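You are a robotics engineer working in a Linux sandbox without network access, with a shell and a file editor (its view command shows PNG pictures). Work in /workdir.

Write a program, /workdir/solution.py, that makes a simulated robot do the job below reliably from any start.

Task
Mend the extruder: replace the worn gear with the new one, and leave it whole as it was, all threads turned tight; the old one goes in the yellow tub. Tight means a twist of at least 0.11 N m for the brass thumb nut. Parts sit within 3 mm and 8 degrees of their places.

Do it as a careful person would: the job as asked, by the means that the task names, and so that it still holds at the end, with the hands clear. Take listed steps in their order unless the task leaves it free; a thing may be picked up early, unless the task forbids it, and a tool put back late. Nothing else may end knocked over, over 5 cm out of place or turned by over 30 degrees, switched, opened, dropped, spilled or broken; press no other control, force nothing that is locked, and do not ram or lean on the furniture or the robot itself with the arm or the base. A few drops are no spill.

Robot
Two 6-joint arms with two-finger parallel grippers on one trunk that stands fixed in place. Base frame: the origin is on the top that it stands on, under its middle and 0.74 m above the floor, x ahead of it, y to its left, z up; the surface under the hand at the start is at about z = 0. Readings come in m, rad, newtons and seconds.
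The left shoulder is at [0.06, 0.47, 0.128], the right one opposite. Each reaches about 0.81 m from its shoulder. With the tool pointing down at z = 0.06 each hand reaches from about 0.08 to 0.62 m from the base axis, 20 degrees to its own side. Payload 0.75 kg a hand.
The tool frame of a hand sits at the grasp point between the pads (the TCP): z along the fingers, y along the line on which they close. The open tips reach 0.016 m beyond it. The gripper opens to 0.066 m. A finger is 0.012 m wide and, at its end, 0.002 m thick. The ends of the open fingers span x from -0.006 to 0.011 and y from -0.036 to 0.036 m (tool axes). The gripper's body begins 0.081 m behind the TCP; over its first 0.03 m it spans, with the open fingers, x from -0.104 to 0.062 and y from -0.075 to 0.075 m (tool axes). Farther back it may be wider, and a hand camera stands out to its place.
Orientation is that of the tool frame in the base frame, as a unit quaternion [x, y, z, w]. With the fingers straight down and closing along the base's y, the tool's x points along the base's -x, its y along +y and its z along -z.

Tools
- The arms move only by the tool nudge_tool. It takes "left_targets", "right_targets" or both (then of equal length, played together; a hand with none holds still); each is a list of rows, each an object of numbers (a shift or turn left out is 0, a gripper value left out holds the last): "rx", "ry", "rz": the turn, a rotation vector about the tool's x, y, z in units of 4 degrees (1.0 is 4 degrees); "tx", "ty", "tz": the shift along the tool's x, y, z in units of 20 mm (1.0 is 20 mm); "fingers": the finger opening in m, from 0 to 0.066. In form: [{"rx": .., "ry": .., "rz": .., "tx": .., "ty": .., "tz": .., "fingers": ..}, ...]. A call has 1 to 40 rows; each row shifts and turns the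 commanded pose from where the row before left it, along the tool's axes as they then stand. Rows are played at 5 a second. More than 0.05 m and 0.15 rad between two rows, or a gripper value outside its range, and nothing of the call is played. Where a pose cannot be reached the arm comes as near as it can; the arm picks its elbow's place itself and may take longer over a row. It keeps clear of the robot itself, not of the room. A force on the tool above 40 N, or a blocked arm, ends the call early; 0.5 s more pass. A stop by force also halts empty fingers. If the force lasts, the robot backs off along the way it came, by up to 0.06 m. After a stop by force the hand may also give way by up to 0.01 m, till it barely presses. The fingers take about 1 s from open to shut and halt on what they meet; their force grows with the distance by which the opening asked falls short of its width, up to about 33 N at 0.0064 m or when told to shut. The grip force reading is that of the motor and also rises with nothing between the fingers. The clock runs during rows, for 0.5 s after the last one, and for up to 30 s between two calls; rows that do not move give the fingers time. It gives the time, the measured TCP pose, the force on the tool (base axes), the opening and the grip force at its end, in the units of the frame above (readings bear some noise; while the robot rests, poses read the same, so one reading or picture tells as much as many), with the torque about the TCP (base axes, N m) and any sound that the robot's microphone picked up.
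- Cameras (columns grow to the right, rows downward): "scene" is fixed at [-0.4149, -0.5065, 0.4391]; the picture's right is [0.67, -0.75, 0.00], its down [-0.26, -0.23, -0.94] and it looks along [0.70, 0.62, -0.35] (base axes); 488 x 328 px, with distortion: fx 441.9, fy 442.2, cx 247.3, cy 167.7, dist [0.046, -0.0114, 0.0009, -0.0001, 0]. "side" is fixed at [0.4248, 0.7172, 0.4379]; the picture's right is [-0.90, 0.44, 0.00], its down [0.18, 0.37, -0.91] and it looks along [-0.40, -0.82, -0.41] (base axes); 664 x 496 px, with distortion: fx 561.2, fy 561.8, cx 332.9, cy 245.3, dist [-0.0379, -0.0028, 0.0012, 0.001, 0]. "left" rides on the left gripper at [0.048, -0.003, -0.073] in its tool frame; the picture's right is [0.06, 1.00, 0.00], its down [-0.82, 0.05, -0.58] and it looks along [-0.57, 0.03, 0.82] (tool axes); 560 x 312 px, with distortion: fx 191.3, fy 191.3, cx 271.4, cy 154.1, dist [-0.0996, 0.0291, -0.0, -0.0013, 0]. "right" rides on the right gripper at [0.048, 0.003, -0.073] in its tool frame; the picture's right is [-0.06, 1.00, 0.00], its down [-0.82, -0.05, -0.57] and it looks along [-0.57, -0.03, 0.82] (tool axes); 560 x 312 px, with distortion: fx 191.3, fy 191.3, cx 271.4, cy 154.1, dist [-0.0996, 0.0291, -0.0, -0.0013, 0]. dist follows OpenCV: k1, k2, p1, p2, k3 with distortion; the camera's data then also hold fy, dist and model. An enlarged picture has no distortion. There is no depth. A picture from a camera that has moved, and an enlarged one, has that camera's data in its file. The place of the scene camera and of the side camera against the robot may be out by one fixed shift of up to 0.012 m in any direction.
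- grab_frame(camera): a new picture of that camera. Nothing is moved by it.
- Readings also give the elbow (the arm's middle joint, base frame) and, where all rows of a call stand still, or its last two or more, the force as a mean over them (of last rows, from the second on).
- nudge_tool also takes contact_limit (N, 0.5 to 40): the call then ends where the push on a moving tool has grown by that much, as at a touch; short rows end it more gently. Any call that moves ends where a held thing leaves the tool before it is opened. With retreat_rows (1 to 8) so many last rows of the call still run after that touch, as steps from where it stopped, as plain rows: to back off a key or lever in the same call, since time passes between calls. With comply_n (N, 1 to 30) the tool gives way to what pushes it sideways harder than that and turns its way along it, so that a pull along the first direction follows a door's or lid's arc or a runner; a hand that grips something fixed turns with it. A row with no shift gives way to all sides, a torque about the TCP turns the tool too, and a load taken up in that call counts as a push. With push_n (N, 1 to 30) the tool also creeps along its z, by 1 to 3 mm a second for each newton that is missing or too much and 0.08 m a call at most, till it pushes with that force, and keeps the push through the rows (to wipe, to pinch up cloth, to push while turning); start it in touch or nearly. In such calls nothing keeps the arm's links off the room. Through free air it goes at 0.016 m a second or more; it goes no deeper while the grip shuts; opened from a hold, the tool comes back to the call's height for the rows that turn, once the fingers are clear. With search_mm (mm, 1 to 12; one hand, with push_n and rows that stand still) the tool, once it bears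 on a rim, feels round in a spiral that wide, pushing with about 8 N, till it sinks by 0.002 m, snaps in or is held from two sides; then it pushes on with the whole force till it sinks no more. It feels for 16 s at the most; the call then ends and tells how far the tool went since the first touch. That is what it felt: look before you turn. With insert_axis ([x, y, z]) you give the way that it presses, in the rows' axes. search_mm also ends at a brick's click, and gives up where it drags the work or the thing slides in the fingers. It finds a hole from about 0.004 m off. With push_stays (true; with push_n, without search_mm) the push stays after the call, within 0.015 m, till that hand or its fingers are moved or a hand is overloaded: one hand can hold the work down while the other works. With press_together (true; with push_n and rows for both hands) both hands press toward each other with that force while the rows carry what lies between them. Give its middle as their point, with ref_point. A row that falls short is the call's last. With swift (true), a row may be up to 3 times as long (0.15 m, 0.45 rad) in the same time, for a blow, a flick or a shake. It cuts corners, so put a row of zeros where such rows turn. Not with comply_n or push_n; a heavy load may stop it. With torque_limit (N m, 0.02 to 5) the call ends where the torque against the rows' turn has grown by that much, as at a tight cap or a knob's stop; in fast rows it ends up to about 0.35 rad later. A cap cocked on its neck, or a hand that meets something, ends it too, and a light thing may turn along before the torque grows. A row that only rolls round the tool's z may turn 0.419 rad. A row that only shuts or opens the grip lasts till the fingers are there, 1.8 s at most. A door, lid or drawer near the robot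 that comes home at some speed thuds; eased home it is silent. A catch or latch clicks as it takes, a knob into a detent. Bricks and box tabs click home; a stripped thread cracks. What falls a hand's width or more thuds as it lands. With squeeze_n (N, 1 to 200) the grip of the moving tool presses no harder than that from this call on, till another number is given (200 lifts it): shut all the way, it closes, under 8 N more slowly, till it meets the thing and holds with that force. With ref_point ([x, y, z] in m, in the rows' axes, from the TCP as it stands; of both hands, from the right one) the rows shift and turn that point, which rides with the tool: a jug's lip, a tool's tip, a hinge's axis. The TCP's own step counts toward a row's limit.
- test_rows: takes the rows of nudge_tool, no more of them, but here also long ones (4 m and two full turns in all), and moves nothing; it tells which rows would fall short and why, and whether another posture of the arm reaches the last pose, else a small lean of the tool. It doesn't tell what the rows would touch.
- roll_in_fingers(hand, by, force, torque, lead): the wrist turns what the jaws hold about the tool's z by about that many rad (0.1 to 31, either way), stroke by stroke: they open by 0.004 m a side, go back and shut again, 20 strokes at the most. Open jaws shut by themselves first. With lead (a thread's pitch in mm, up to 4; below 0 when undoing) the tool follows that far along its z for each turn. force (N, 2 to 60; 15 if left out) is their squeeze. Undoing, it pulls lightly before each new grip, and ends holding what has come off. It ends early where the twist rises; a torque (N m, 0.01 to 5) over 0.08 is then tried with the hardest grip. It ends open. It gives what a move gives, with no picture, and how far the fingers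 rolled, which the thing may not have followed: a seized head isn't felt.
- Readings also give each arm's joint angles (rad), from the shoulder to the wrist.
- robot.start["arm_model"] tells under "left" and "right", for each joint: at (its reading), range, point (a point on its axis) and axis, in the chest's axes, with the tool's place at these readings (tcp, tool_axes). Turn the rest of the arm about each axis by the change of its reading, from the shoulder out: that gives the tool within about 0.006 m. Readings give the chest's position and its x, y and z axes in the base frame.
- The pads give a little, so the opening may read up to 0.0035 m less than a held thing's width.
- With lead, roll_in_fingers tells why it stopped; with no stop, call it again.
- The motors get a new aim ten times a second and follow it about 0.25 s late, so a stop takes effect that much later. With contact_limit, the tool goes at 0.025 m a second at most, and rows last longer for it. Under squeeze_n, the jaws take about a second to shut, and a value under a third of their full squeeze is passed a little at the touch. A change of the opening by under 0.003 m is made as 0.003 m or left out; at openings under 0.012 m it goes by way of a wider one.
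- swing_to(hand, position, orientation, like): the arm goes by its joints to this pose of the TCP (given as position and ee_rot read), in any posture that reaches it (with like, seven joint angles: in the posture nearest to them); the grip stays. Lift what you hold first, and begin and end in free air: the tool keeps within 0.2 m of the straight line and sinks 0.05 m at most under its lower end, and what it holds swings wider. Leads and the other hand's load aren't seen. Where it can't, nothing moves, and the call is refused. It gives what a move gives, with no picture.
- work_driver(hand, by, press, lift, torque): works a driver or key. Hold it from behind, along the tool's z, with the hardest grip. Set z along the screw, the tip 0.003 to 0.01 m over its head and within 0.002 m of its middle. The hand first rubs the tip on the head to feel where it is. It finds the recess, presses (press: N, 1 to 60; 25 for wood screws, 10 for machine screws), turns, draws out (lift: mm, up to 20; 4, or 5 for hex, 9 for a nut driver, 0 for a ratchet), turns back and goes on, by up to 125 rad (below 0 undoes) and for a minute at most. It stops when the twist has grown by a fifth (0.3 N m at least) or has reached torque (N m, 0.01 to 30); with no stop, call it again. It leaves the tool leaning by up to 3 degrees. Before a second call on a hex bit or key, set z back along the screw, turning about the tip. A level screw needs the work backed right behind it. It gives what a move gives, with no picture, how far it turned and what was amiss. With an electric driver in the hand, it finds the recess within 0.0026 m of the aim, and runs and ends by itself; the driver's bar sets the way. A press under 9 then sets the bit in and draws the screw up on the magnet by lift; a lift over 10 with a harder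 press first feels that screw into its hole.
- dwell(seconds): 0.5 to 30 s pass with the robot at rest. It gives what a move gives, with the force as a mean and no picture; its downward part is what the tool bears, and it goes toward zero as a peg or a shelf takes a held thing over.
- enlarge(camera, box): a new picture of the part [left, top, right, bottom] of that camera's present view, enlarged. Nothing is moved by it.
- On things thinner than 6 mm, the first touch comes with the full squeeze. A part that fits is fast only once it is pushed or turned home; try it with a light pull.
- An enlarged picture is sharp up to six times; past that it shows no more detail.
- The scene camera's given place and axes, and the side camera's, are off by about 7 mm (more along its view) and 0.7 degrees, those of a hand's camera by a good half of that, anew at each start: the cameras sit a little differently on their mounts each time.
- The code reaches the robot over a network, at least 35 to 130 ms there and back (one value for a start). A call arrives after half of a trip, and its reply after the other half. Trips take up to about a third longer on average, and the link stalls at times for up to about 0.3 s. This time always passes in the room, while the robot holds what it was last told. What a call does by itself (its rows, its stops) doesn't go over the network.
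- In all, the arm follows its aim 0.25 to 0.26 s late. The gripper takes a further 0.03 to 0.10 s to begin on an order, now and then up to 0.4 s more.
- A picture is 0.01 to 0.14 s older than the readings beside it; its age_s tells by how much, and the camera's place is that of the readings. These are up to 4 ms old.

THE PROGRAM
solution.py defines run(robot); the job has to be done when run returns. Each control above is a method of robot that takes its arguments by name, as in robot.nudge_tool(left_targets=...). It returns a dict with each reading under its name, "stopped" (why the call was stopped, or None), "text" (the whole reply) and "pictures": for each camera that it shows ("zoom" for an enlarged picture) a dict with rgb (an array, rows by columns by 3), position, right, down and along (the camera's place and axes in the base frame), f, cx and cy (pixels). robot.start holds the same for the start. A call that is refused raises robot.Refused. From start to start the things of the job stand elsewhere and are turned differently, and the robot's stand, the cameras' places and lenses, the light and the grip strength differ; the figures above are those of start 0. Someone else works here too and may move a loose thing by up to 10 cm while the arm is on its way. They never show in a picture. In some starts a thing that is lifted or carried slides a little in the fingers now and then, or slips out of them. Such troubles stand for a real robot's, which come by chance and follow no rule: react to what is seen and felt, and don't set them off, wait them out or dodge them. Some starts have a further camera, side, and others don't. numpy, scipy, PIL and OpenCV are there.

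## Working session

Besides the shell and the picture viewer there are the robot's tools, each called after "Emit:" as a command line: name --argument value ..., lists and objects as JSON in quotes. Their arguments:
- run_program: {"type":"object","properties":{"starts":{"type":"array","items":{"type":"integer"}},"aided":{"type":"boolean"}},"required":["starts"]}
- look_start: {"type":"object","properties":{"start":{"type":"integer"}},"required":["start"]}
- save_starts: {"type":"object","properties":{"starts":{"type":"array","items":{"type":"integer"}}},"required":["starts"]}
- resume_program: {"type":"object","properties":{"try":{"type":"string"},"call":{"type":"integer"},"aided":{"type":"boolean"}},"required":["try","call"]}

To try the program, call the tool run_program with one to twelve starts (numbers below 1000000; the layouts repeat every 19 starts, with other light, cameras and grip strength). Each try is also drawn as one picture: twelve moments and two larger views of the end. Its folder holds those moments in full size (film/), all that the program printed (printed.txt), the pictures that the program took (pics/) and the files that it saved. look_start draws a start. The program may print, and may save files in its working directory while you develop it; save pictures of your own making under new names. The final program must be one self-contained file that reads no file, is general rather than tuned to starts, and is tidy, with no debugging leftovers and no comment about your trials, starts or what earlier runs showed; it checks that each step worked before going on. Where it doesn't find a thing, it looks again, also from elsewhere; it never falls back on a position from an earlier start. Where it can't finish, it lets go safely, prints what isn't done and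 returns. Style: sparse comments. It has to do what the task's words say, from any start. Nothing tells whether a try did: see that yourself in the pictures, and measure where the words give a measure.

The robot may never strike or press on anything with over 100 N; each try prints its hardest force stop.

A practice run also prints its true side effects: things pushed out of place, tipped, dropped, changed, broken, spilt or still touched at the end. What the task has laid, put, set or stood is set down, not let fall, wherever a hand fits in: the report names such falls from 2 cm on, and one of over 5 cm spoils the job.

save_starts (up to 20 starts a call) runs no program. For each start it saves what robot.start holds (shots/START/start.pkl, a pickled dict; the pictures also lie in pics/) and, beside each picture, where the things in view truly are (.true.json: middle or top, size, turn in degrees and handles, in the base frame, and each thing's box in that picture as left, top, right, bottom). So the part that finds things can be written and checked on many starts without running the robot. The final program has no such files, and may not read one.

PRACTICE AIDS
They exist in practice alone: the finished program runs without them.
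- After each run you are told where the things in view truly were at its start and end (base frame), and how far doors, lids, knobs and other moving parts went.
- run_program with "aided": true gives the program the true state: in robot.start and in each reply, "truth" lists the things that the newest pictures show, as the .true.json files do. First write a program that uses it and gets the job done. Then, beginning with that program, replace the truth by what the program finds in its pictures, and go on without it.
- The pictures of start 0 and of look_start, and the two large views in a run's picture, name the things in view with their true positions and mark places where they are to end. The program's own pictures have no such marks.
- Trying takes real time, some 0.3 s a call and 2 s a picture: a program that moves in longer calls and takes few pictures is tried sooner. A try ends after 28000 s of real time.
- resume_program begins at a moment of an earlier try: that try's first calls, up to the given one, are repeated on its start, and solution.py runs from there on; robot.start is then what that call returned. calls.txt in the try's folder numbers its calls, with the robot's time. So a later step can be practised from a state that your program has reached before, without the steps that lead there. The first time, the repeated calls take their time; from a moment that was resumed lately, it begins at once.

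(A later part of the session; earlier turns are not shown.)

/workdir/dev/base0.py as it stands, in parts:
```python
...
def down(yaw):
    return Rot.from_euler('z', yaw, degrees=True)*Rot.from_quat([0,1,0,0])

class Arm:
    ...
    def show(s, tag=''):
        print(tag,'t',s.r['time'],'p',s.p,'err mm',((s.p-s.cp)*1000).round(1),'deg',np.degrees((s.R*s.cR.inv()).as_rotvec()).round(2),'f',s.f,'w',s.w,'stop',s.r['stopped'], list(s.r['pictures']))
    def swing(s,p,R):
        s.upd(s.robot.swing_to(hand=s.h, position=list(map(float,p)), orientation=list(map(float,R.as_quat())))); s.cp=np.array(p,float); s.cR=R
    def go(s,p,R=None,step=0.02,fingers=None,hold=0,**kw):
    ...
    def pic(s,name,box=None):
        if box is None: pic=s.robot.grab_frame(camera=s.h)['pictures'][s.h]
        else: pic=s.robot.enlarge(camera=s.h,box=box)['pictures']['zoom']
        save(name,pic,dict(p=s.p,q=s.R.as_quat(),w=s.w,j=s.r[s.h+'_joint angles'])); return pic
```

```bash
cd /workdir; d=$(ls -d runs/* | tail -1); echo $d; cat $d/printed.txt
```

```text
runs/004_start0
 t 1.6 p [0.2206 0.3477 0.2485] err mm [ 0.6 -2.3 -1.5] deg [ 0.34  0.46 -0.23] f [ 3.3 -3.9  4.5] w 0.0659 stop None []
above t 4.2 p [ 0.1845 -0.0094  0.2405] err mm [ 0.5 -1.4  0.5] deg [-0.09 -0.66 -0.82] f [ -4.1 -14.4  -7.3] w 0.0659 stop None []
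hold t 5.5 p [ 0.1846 -0.0091  0.2407] err mm [ 0.6 -1.1  0.7] deg [-0.09 -0.66 -0.72] f [ -3.9 -14.5  -7.2] w 0.0659 stop None []
z t 6.6 p [ 0.1851 -0.0044  0.1935] err mm [ 1.1  3.6 -6.5] deg [-0.84 -0.36 -0.46] f [ 4.  15.9  3.8] w 0.0659 stop None []
z t 7.9 p [ 0.1846 -0.0063  0.1541] err mm [ 0.6  1.7 -5.9] deg [-0.84 -0.36 -0.46] f [ 5.1 16.5  1.3] w 0.0659 stop None []
z t 9.0 p [ 0.1846 -0.0071  0.1334] err mm [ 0.6  0.9 -1.6] deg [-0.33 -0.39 -0.35] f [2.7 9.9 2. ] w 0.0659 stop None []
step 0 1 t 9.9 p [ 0.1845 -0.0074  0.1327] err mm [-0.5  0.6 -2.3] deg [-0.33 -0.39 -0.35] f [1.2 4.8 0.5] w 0.0659 stop None []
step 0 1 t 10.7 p [ 0.1845 -0.0077  0.1326] err mm [-1.5  0.3 -2.4] deg [-0.48 -0.33 -0.2 ] f [-1.1  0.2 -1.5] w 0.0659 stop None []
step 0 1 t 11.5 p [ 0.185  -0.0078  0.1327] err mm [-2.   0.2 -2.3] deg [-0.48 -0.33 -0.2 ] f [ 0.1  0.8 -0.8] w 0.0659 stop None []
step 0 1 t 12.3 p [ 0.1854 -0.008   0.1327] err mm [-2.6  0.  -2.3] deg [-0.38 -0.28 -0.2 ] f [-0.5  0.3 -0.8] w 0.0659 stop None []
step 0 1 t 13.1 p [ 0.1862 -0.008   0.133 ] err mm [-2.8  0.  -2. ] deg [-0.38 -0.28 -0.2 ] f [-0.6  1.6  0.1] w 0.0659 stop None []
step 0 1 t 13.9 p [ 0.1881 -0.0082  0.133 ] err mm [-1.9 -0.2 -2. ] deg [-0.33 -0.39 -0.2 ] f [0.  2.8 0.2] w 0.0659 stop None []
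step 0 -1 t 14.7 p [ 0.1881 -0.0082  0.1331] err mm [-0.9 -0.2 -1.9] deg [-0.33 -0.39 -0.2 ] f [ 0.1  0.2 -0.3] w 0.0659 stop None []
step 0 -1 t 15.5 p [ 0.1881 -0.0082  0.1331] err mm [ 0.1 -0.2 -1.9] deg [-0.33 -0.39 -0.2 ] f [1.  2.9 0.7] w 0.0659 stop None []
step 0 -1 t 16.3 p [ 0.1881 -0.0082  0.1331] err mm [ 1.1 -0.2 -1.9] deg [-0.33 -0.39 -0.2 ] f [0.4 2.9 0.3] w 0.0659 stop None []
step 0 -1 t 17.1 p [ 0.1882 -0.0079  0.1331] err mm [ 2.2  0.1 -1.9] deg [-0.23 -0.35 -0.2 ] f [1.5 8.9 1.3] w 0.0659 stop None []
step 0 -1 t 17.8 p [ 0.1882 -0.0079  0.1331] err mm [ 3.2  0.1 -1.9] deg [-0.23 -0.35 -0.2 ] f [1.7 8.4 1.9] w 0.0659 stop None []
step 0 -1 t 18.6 p [ 0.1881 -0.008   0.133 ] err mm [ 4.1  0.  -2. ] deg [-0.23 -0.35 -0.2 ] f [ 1.6  4.6 -0.2] w 0.0659 stop None []
step 1 1 t 19.4 p [ 0.188 -0.008  0.133] err mm [ 4. -1. -2.] deg [-0.23 -0.35 -0.2 ] f [3.2 4.3 0.1] w 0.0659 stop None []
step 1 1 t 20.2 p [ 0.1879 -0.0082  0.1331] err mm [ 3.9 -2.2 -1.9] deg [-0.33 -0.39 -0.2 ] f [-0.9 -6.  -2.5] w 0.0659 stop None []
step 1 1 t 21.0 p [ 0.1872 -0.0078  0.1338] err mm [ 3.2 -2.8 -1.2] deg [-0.27 -0.24 -0.2 ] f [ -2.3 -10.8  -3.8] w 0.0659 stop None []
step 1 1 t 21.7 p [ 0.187  -0.0074  0.1343] err mm [ 3.  -3.4 -0.7] deg [-0.23 -0.35 -0.2 ] f [ -1.2 -11.   -2.5] w 0.0659 stop None []
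step 1 1 t 22.5 p [ 0.187  -0.0058  0.1353] err mm [ 3.  -2.8  0.3] deg [ 0.03 -0.36 -0.2 ] f [ -1.9 -12.5  -2.7] w 0.0659 stop None []
step 1 1 t 23.3 p [ 0.1871 -0.0053  0.1352] err mm [ 3.1 -3.3  0.2] deg [-0.08 -0.41 -0.2 ] f [ -2.  -12.5  -3.7] w 0.0659 stop None []
step 1 -1 t 24.1 p [ 0.1871 -0.0051  0.1353] err mm [ 3.1 -2.1  0.3] deg [-0.08 -0.41 -0.2 ] f [-0.6 -3.1 -0.4] w 0.0659 stop None []
step 1 -1 t 24.9 p [ 0.1871 -0.0049  0.1353] err mm [ 3.1 -0.9  0.3] deg [ 0.03 -0.36 -0.2 ] f [ 0.4 -1.2  1.9] w 0.0659 stop None []
step 1 -1 t 25.7 p [ 0.1871 -0.0046  0.1348] err mm [ 3.1  0.4 -0.2] deg [ 0.07 -0.47 -0.2 ] f [2.2 6.8 2.4] w 0.0659 stop None []
step 1 -1 t 26.5 p [ 0.1872 -0.0047  0.1345] err mm [ 3.2  1.3 -0.5] deg [ 0.07 -0.47 -0.2 ] f [2.7 7.  2.5] w 0.0659 stop None []
step 1 -1 t 27.2 p [ 0.1867 -0.0058  0.1329] err mm [ 2.7  1.2 -2.1] deg [-0.23 -0.35 -0.2 ] f [ 2.9 10.1  1.6] w 0.0659 stop None []
step 1 -1 t 28.0 p [ 0.1865 -0.0067  0.1309] err mm [ 2.5  1.3 -4.1] deg [-0.38 -0.28 -0.2 ] f [ 3.6 11.8  1.6] w 0.0659 stop None []
step 2 1 t 28.8 p [ 0.1864 -0.0068  0.1309] err mm [ 2.4  1.2 -5.1] deg [-0.38 -0.28 -0.2 ] f [ 3.7 10.7  2.1] w 0.0659 stop None []
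step 2 1 t 29.6 p [ 0.1861 -0.0077  0.1308] err mm [ 2.1  0.3 -6.2] deg [-0.63 -0.27 -0.2 ] f [ 2.9  9.  -0.3] w 0.0659 stop None []
step 2 1 t 30.4 p [ 0.1858 -0.0084  0.1311] err mm [ 1.8 -0.4 -6.9] deg [-0.78 -0.21 -0.2 ] f [ 1.6  4.8 -2.6] w 0.0659 stop None []
step 2 1 t 31.1 p [ 0.1857 -0.0091  0.1312] err mm [ 1.7 -1.1 -7.8] deg [-1.08 -0.09 -0.2 ] f [-0.8 -2.  -4.3] w 0.0659 stop None []
step 2 1 t 31.9 p [ 0.1856 -0.0096  0.1315] err mm [ 1.6 -1.6 -8.5] deg [-1.19 -0.13 -0.2 ] f [-1.1 -1.5 -4.9] w 0.0659 stop None []
step 2 1 t 32.7 p [ 0.1854 -0.01    0.1316] err mm [ 1.4 -2.  -9.4] deg [-1.19 -0.13 -0.2 ] f [ 0.  -1.  -5.9] w 0.0659 stop None []
step 2 -1 t 33.5 p [ 0.1854 -0.0098  0.1318] err mm [ 1.4 -1.8 -8.2] deg [-1.19 -0.13 -0.2 ] f [ 1.   2.3 -2.1] w 0.0659 stop None []
step 2 -1 t 34.3 p [ 0.1854 -0.0097  0.132 ] err mm [ 1.4 -1.7 -7. ] deg [-1.14 -0.24 -0.2 ] f [ 0.4 -1.1 -4.7] w 0.0659 stop None []
step 2 -1 t 35.0 p [ 0.1856 -0.0088  0.1322] err mm [ 1.6 -0.8 -5.8] deg [-0.83 -0.1  -0.2 ] f [ 2.3  6.2 -1.2] w 0.0659 stop None []
step 2 -1 t 35.8 p [ 0.1857 -0.0086  0.1323] err mm [ 1.7 -0.6 -4.7] deg [-0.78 -0.21 -0.2 ] f [ 1.2  2.  -0.7] w 0.0659 stop None []
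step 2 -1 t 36.6 p [ 0.1859 -0.0068  0.1327] err mm [ 1.9  1.2 -3.3] deg [-0.33 -0.39 -0.2 ] f [3.6 9.5 2.1] w 0.0659 stop None []
step 2 -1 t 37.4 p [ 0.1859 -0.0068  0.1326] err mm [ 1.9  1.2 -2.4] deg [-0.33 -0.39 -0.2 ] f [3.  7.5 0.7] w 0.0659 stop None []
33.53016495704651
yaw t 40.8 p [ 0.1848 -0.0099  0.1391] err mm [  0.8  -1.9 -10.9] deg [-1.34  0.05  0.57] f [ 0.4  1.6 -5. ] w 0.0659 stop None []
yaw t 42.9 p [ 0.1862 -0.0078  0.1452] err mm [ 2.2  0.2 -4.8] deg [-0.68 -0.46 -0.66] f [ 2.7  7.7 -0.5] w 0.0659 stop None []
yaw t 45.1 p [ 0.1863 -0.0082  0.1455] err mm [ 2.3 -0.2 -4.5] deg [-0.8  -0.46 -0.82] f [ 0.9  3.1 -1.2] w 0.0659 stop None []
yaw t 47.3 p [ 0.1861 -0.008   0.1457] err mm [ 2.1  0.  -4.3] deg [-0.73 -0.41 -0.35] f [ 1.9  3.3 -1. ] w 0.0659 stop None []
 t 50.2 p [ 0.1858 -0.0081  0.1459] err mm [ 1.8 -0.1 -4.1] deg [-0.73 -0.41 -0.19] f [ 0.1  1.9 -1.3] w 0.0 stop None []
47.22251033782959
```

```bash
cd /workdir; cat > dev/mont.py <<'EOF'
import sys,cv2,numpy as np,os
out=sys.argv[1]; cols=int(sys.argv[2]); fs=sys.argv[3:]
ims=[]
for f in fs:
    im=cv2.imread(f)
    if im is None: continue
    if ims and im.shape!=ims[0].shape: im=cv2.resize(im,(ims[0].shape[1],ims[0].shape[0]))
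    g=float(os.environ.get('G',1))
    if g!=1: im=(255*(im/255.)**(1/g)).astype(np.uint8)
    cv2.putText(im,os.path.basename(f)[:-4],(4,14),0,0.5,(0,255,255),1); ims.append(im)
while len(ims)%cols: ims.append(ims[0]*0)
m=np.vstack([np.hstack(ims[i:i+cols]) for i in range(0,len(ims),cols)])
s=float(os.environ.get('S',1))
if s!=1: m=cv2.resize(m,None,fx=s,fy=s,interpolation=cv2.INTER_AREA if s<1 else cv2.INTER_CUBIC)
cv2.imwrite(out,m)
EOF
d=runs/004_start0; python3 dev/mont.py pics/m.png 3 $d/a0.png $d/z200.png $d/z160.png $d/z135.png $d/zoom135.png $d/y-44.png $d/yz-44.png $d/yz1.png $d/yz46.png $d/yz91.png $d/shut.png $d/shutz.png
```

```text
(no output)
```

View /workdir/pics/m.png

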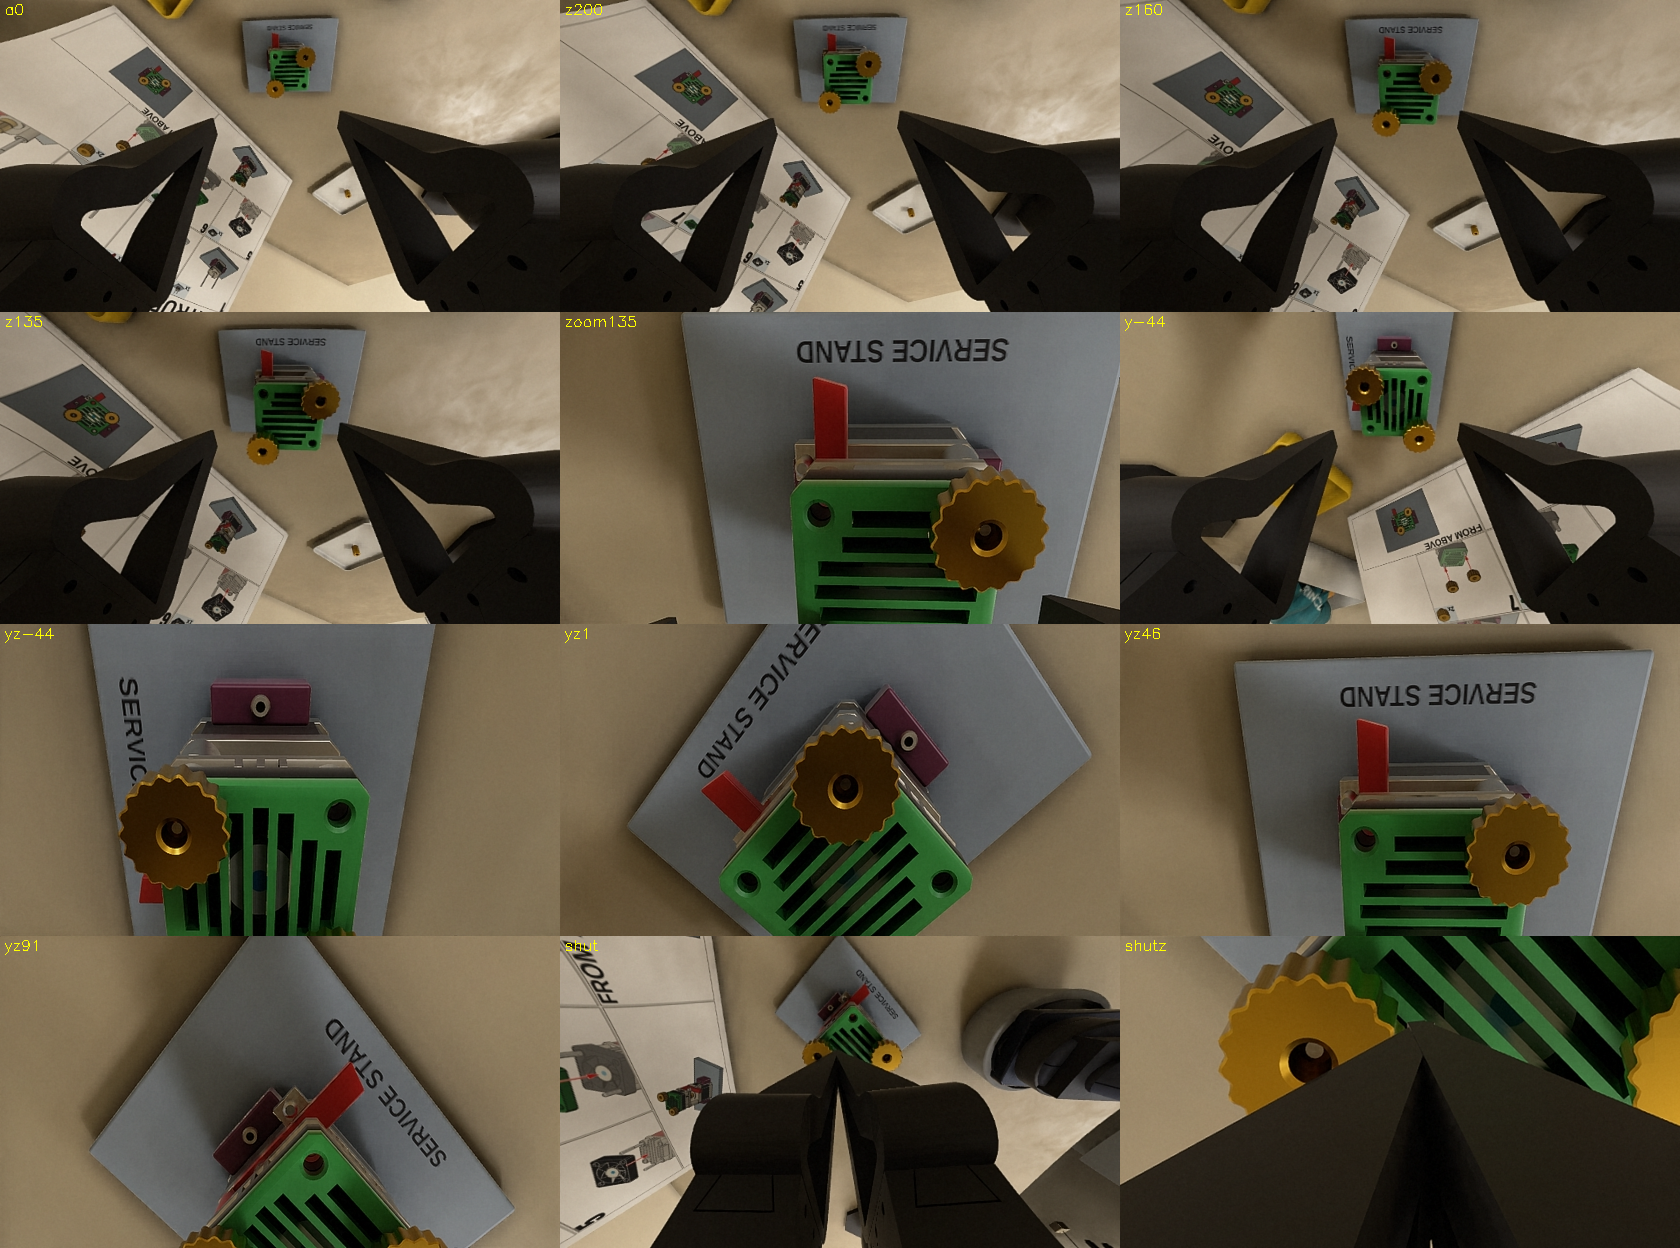

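```bash
cd /workdir; d=runs/004_start0; S=1.7 G=1.4 python3 dev/mont.py pics/m.png 2 $d/yz46.png $d/yz-44.png $d/yz1.png $d/yz91.png
python3 -c "
import pickle,numpy as np
np.set_printoptions(precision=5,suppress=True)
for s in (0,1,8):
  d=pickle.load(open(f'shots/{s}/start.pkl','rb'))
  for h in ('left','right'):
    m=d['arm_model'][h]; P=np.array(m['point']+[m['tcp']]); print(np.linalg.norm(np.diff(P,axis=0),axis=1), m['at'])
    from scipy.spatial.transform import Rotation as Rot
    R=Rot.from_quat(d[h+'_ee_rot']); p=d['pictures'][h]
    print('   cam in tool',R.inv().apply(p['position']-np.array(d[h+'_position'])), R.inv().apply([p['right'],p['down'],p['along']]).ravel(), p['f'],p['cx'],p['cy'],p['dist'])
"
```

```text
[0.048   0.      0.30592 0.19995 0.10005 0.10473 0.09502] [0.88715, 0.1885, 0.0, 1.29294, 0.0, 1.68285, 0.88017]
   cam in tool [ 0.0484  -0.00218 -0.07248] [ 0.06032  0.99822  0.00017 -0.81616  0.04949 -0.57563 -0.57466  0.03453
  0.81766] 191.3 271.4 154.1 [-0.0996  0.0291 -0.     -0.0013  0.    ]
[0.048   0.      0.3059  0.19999 0.09997 0.10472 0.09502] [0.92136, 0.3639, 0.0, 1.03498, 0.00052, 1.7647, 0.91106]
   cam in tool [ 0.04834  0.00257 -0.07248] [-0.05958  0.9982  -0.00113 -0.81706 -0.04946 -0.57442 -0.57338 -0.0333
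  0.81866] 191.3 271.4 154.1 [-0.0996  0.0291 -0.     -0.0013  0.    ]
[0.048   0.      0.30584 0.20007 0.09998 0.10473 0.09493] [1.10462, 0.66235, 0.0, 0.53634, 0.00157, 1.96699, 1.09572]
   cam in tool [ 0.04642 -0.00419 -0.07145] [ 0.06081  0.99818  0.00084 -0.81571  0.05023 -0.57624 -0.57521  0.03442
  0.81726] 191.3 271.4 154.1 [-0.0996  0.0291 -0.     -0.0013  0.    ]
[0.048   0.      0.30594 0.19998 0.10006 0.10482 0.09492] [0.4009, -0.05969, 0.0, 1.60064, 0.0014, 1.62036, 0.39602]
   cam in tool [ 0.04659  0.00385 -0.0719 ] [-0.05775  0.9983  -0.00009 -0.81619 -0.0473  -0.57572 -0.57487 -0.03323
  0.81759] 191.3 271.4 154.1 [-0.0996  0.0291 -0.     -0.0013  0.    ]
[0.048   0.      0.30587 0.19996 0.10003 0.10471 0.09501] [-0.00157, -0.33318, 0.0, 1.58895, -0.00122, 1.90206, -0.00087]
   cam in tool [ 0.04668 -0.00406 -0.07267] [ 0.06062  0.99823  0.00038 -0.81712  0.04979 -0.57425 -0.57314  0.03452
  0.81871] 191.3 271.4 154.1 [-0.0996  0.0291 -0.     -0.0013  0.    ]
[0.048   0.      0.30593 0.2     0.10003 0.10472 0.09501] [0.20211, -0.3166, 0.0, 1.54409, -0.0014, 1.93208, 0.20001]
   cam in tool [ 0.04675  0.00386 -0.07199] [-0.06002  0.99819 -0.00173 -0.81794 -0.05014 -0.57307 -0.57221 -0.03299
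  0.81946] 191.3 271.4 154.1 [-0.0996  0.0291 -0.     -0.0013  0.    ]
```

View /workdir/pics/m.png

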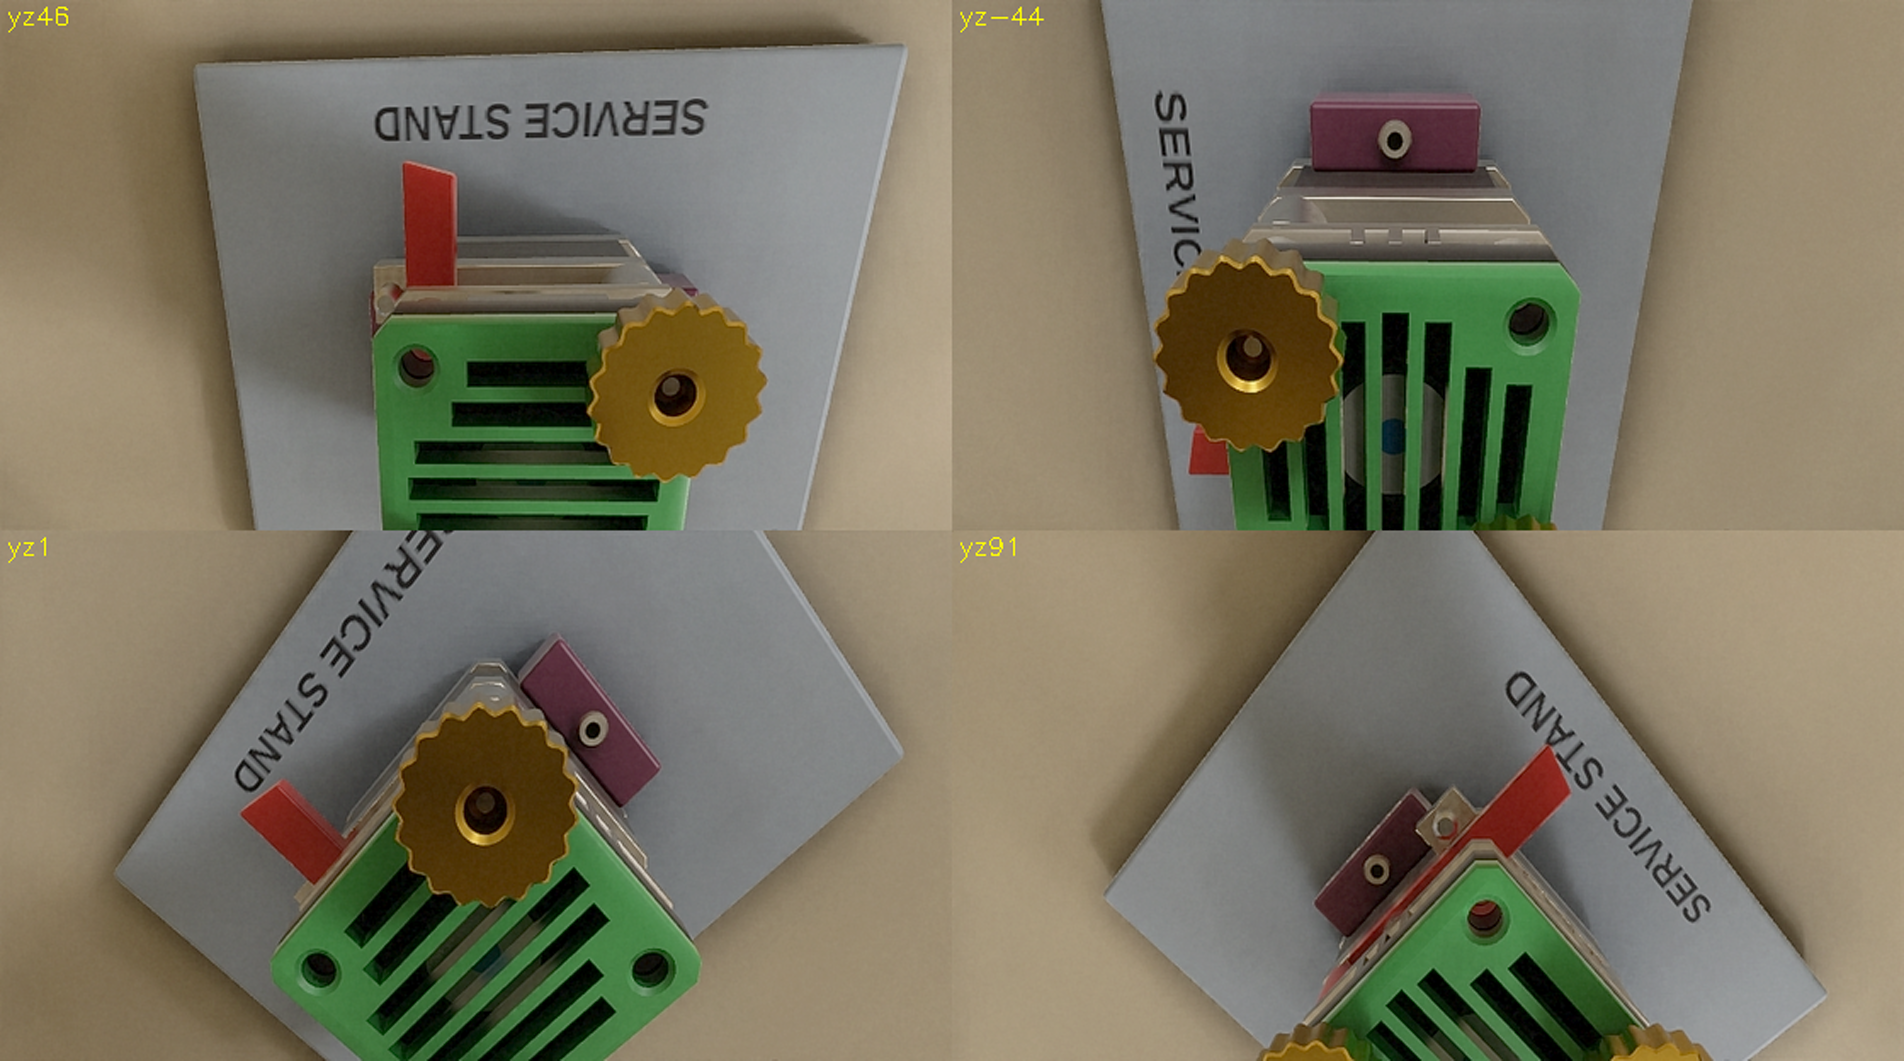

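```bash
cd /workdir; python3 -c "
import pickle,numpy as np,cv2
np.set_printoptions(precision=4,suppress=True,linewidth=200)
from scipy.spatial.transform import Rotation as Rot
ims=[]
for h in ('left','right'):
  T=[];
  for s in range(19):
    d=pickle.load(open(f'shots/{s}/start.pkl','rb'))
    R=Rot.from_quat(d[h+'_ee_rot']); p=d['pictures'][h]
    Rc=Rot.from_matrix(R.inv().apply([p['right'],p['down'],p['along']]).T)
    t=R.inv().apply(p['position']-np.array(d[h+'_position']))
    T.append(np.r_[t*1000,Rc.as_euler('xyz',degrees=True)])
    print(h,s,T[-1].round(2),p['f'],p['cx'],p['cy'],p['dist'][:2],d[h+'_width'])
    if s<8:
      im=p['rgb'][100:150,195:365,::-1]; im=(255*(im/255.)**0.6).astype(np.uint8); ims.append(cv2.resize(im,None,fx=4,fy=4,interpolation=cv2.INTER_CUBIC))
  print(np.mean(T,0),np.std(T,0))
cv2.imwrite('pics/m.png',np.hstack([np.vstack(ims[:8]),np.vstack(ims[8:])]))
"
```

```text
left 0 [ 48.4   -2.18 -72.48 -35.15  -0.01  86.54] 191.3 271.4 154.1 [-0.0996  0.0291] 0.0659
left 1 [ 46.42  -4.19 -71.45 -35.19  -0.05  86.51] 191.3 271.4 154.1 [-0.0996  0.0291] 0.066
left 2 [ 48.41  -1.88 -72.87 -35.03   0.    86.5 ] 191.3 271.4 154.1 [-0.0996  0.0291] 0.066
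left 3 [ 48.61  -1.68 -72.57 -35.12   0.03  86.56] 191.3 271.4 154.1 [-0.0996  0.0291] 0.0659
left 4 [ 47.21  -1.78 -72.49 -35.23   0.01  86.52] 191.3 271.4 154.1 [-0.0996  0.0291] 0.0661
left 5 [ 46.75  -2.16 -72.81 -35.16  -0.16  86.5 ] 191.3 271.4 154.1 [-0.0996  0.0291] 0.066
left 6 [ 47.41  -4.18 -72.51 -35.04   0.03  86.63] 191.3 271.4 154.1 [-0.0996  0.0291] 0.0661
left 7 [ 47.21  -1.87 -72.69 -35.14   0.02  86.53] 191.3 271.4 154.1 [-0.0996  0.0291] 0.0659
left 8 [ 46.68  -4.06 -72.67 -35.05  -0.02  86.53] 191.3 271.4 154.1 [-0.0996  0.0291] 0.0659
left 9 [ 46.45  -3.71 -72.61 -35.18   0.07  86.58] 191.3 271.4 154.1 [-0.0996  0.0291] 0.0659
left 10 [ 49.02  -2.32 -72.35 -35.19   0.    86.6 ] 191.3 271.4 154.1 [-0.0996  0.0291] 0.0661
left 11 [ 48.11  -2.12 -72.78 -35.2    0.1   86.55] 191.3 271.4 154.1 [-0.0996  0.0291] 0.0659
left 12 [ 48.87  -2.56 -72.54 -35.24  -0.13  86.65] 191.3 271.4 154.1 [-0.0996  0.0291] 0.066
left 13 [ 49.21  -2.92 -72.55 -35.19  -0.08  86.62] 191.3 271.4 154.1 [-0.0996  0.0291] 0.0661
left 14 [ 46.06  -2.92 -72.51 -35.18  -0.1   86.62] 191.3 271.4 154.1 [-0.0996  0.0291] 0.0659
left 15 [ 48.66  -2.22 -72.76 -35.11  -0.02  86.47] 191.3 271.4 154.1 [-0.0996  0.0291] 0.066
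left 16 [ 47.74  -4.66 -72.62 -35.13   0.03  86.42] 191.3 271.4 154.1 [-0.0996  0.0291] 0.0659
left 17 [ 47.32  -1.62 -72.67 -35.06  -0.02  86.52] 191.3 271.4 154.1 [-0.0996  0.0291] 0.0661
left 18 [ 48.51  -3.76 -72.78 -35.2   -0.07  86.51] 191.3 271.4 154.1 [-0.0996  0.0291] 0.066
[ 47.7389  -2.778  -72.564  -35.1468  -0.0186  86.5457] [0.9587 0.9723 0.2928 0.0621 0.0655 0.0587]
right 0 [ 48.34   2.57 -72.48 -35.06   0.07  93.42] 191.3 271.4 154.1 [-0.0996  0.0291] 0.0659
right 1 [ 46.59   3.85 -71.9  -35.15   0.    93.31] 191.3 271.4 154.1 [-0.0996  0.0291] 0.066
right 2 [ 48.4    2.12 -72.06 -35.05  -0.03  93.47] 191.3 271.4 154.1 [-0.0996  0.0291] 0.066
right 3 [ 48.6    1.97 -72.26 -35.14   0.04  93.51] 191.3 271.4 154.1 [-0.0996  0.0291] 0.0659
right 4 [ 48.69   3.19 -72.09 -35.24   0.09  93.35] 191.3 271.4 154.1 [-0.0996  0.0291] 0.0661
right 5 [ 48.44   3.92 -72.28 -35.15  -0.16  93.46] 191.3 271.4 154.1 [-0.0996  0.0291] 0.066
right 6 [ 46.64   3.41 -72.21 -35.02   0.01  93.48] 191.3 271.4 154.1 [-0.0996  0.0291] 0.0661
right 7 [ 48.29   3.58 -72.3  -35.16   0.1   93.44] 191.3 271.4 154.1 [-0.0996  0.0291] 0.0659
right 8 [ 46.75   3.86 -71.99 -34.97   0.1   93.44] 191.3 271.4 154.1 [-0.0996  0.0291] 0.0659
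right 9 [ 47.49   3.83 -72.22 -35.07  -0.04  93.4 ] 191.3 271.4 154.1 [-0.0996  0.0291] 0.0659
right 10 [ 48.1    1.73 -72.07 -35.11   0.06  93.37] 191.3 271.4 154.1 [-0.0996  0.0291] 0.0661
right 11 [ 48.34   2.58 -72.19 -35.21   0.06  93.45] 191.3 271.4 154.1 [-0.0996  0.0291] 0.0659
right 12 [ 48.05   1.95 -72.16 -35.22  -0.05  93.5 ] 191.3 271.4 154.1 [-0.0996  0.0291] 0.066
right 13 [ 48.04   1.53 -72.06 -35.18   0.02  93.53] 191.3 271.4 154.1 [-0.0996  0.0291] 0.0661
right 14 [ 47.33   3.93 -72.23 -35.17  -0.01  93.42] 191.3 271.4 154.1 [-0.0996  0.0291] 0.0659
right 15 [ 48.16   2.28 -72.27 -35.1    0.03  93.36] 191.3 271.4 154.1 [-0.0996  0.0291] 0.066
right 16 [ 46.35   3.27 -72.22 -35.15   0.05  93.38] 191.3 271.4 154.1 [-0.0996  0.0291] 0.0659
right 17 [ 48.95   2.93 -72.37 -35.11   0.04  93.44] 191.3 271.4 154.1 [-0.0996  0.0291] 0.0661
right 18 [ 46.99   2.21 -72.4  -35.15  -0.    93.44] 191.3 271.4 154.1 [-0.0996  0.0291] 0.066
[ 47.8177   2.8791 -72.1967 -35.1265   0.0198  93.4297] [0.7845 0.807  0.1424 0.0678 0.0602 0.0554]
```

View /workdir/pics/m.png

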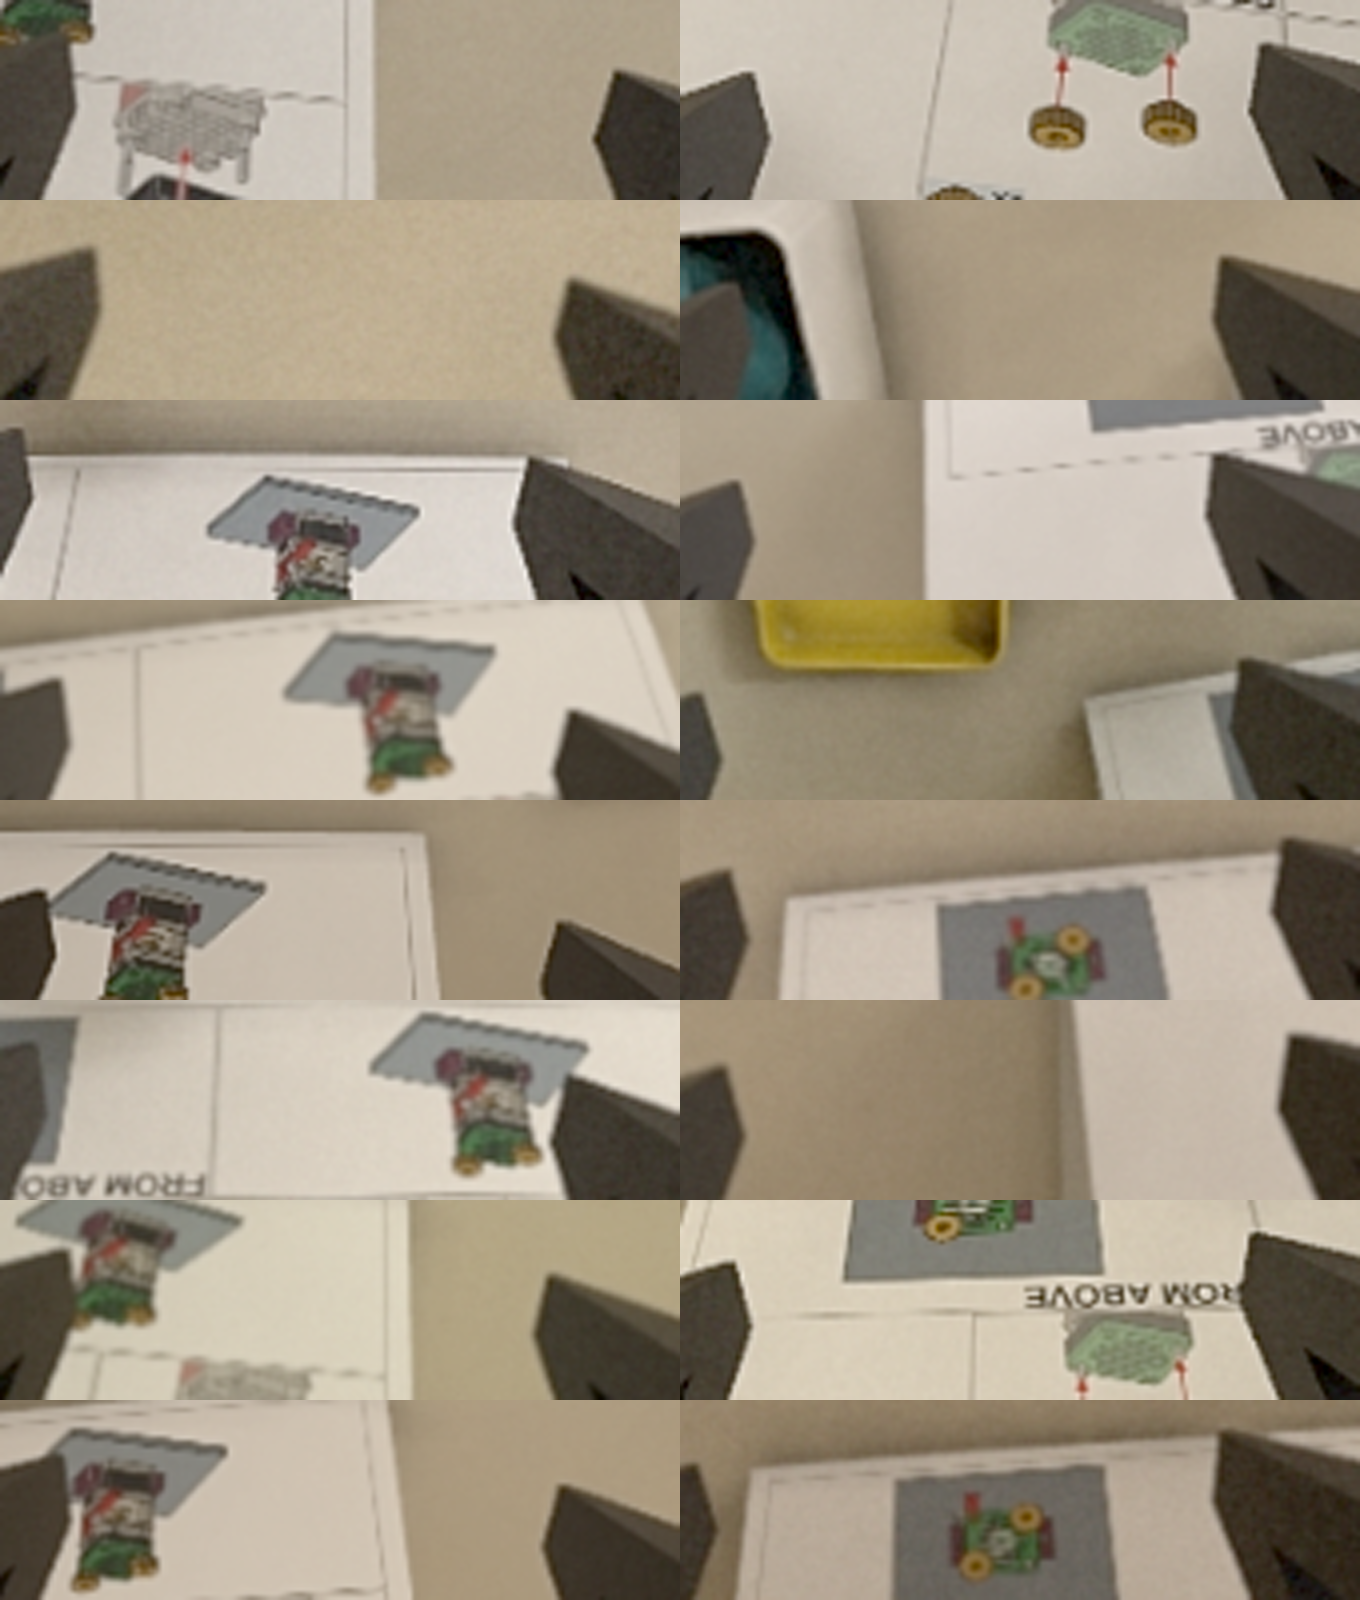

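```bash
cd /workdir; cat dev/base0.py > solution.py; cat >> solution.py <<'EOF'
def run(robot):
    tr={t['name']:t for t in robot.start['truth'] if 'centre' in t}
    c=np.array(tr['extruder motor']['centre'])*[1,1,0]; yaw=tr['extruder motor']['yaw']
    L=Arm(robot,'left'); A=Arm(robot,'right')
    L.swing([0.2,0.38,0.25],down(0)); A.swing([0.2,-0.38,0.25],down(0))
    log=[]
    for X,sg in ((A,-1),(L,1)):
        h=X.h[0]
        X.go([0.03,0.2*sg,0.2],down(60*sg)); X.go([0.03,0.2*sg,0.05]); X.show()
        for w in (66,54,42,30,20,0):
            X.go(X.cp,fingers=w/1000,hold=5); X.show()
            X.pic(f'{h}f{w}_raw'); X.pic(f'{h}f{w}_w',[100,90,460,312]); X.pic(f'{h}f{w}_t',[195,90,365,185])
        X.go([0.03,0.2*sg,0.2],fingers=0.066)
        X.go(c+[0,0,0.2],down(yaw+90)); X.go(c+[0,0,0.15])
        for a in (0,45,90,135,90,0,-45,-90,-135,-180,-90,0):
            X.go(X.cp,down(yaw+90-sg*a)); X.show(); log.append((X.h,X.cp,X.cR.as_quat(),X.r))
            X.pic(f'{h}r{len(log)}',[160,10,390,140])
        X.go(c+[0,0,0.25]); X.go([0.2,0.38*sg,0.25],down(0))
    for l in log: l[3].pop('truth',None)
    pickle.dump(log,open('log.pkl','wb'))
EOF
```

```text
(no output)
```

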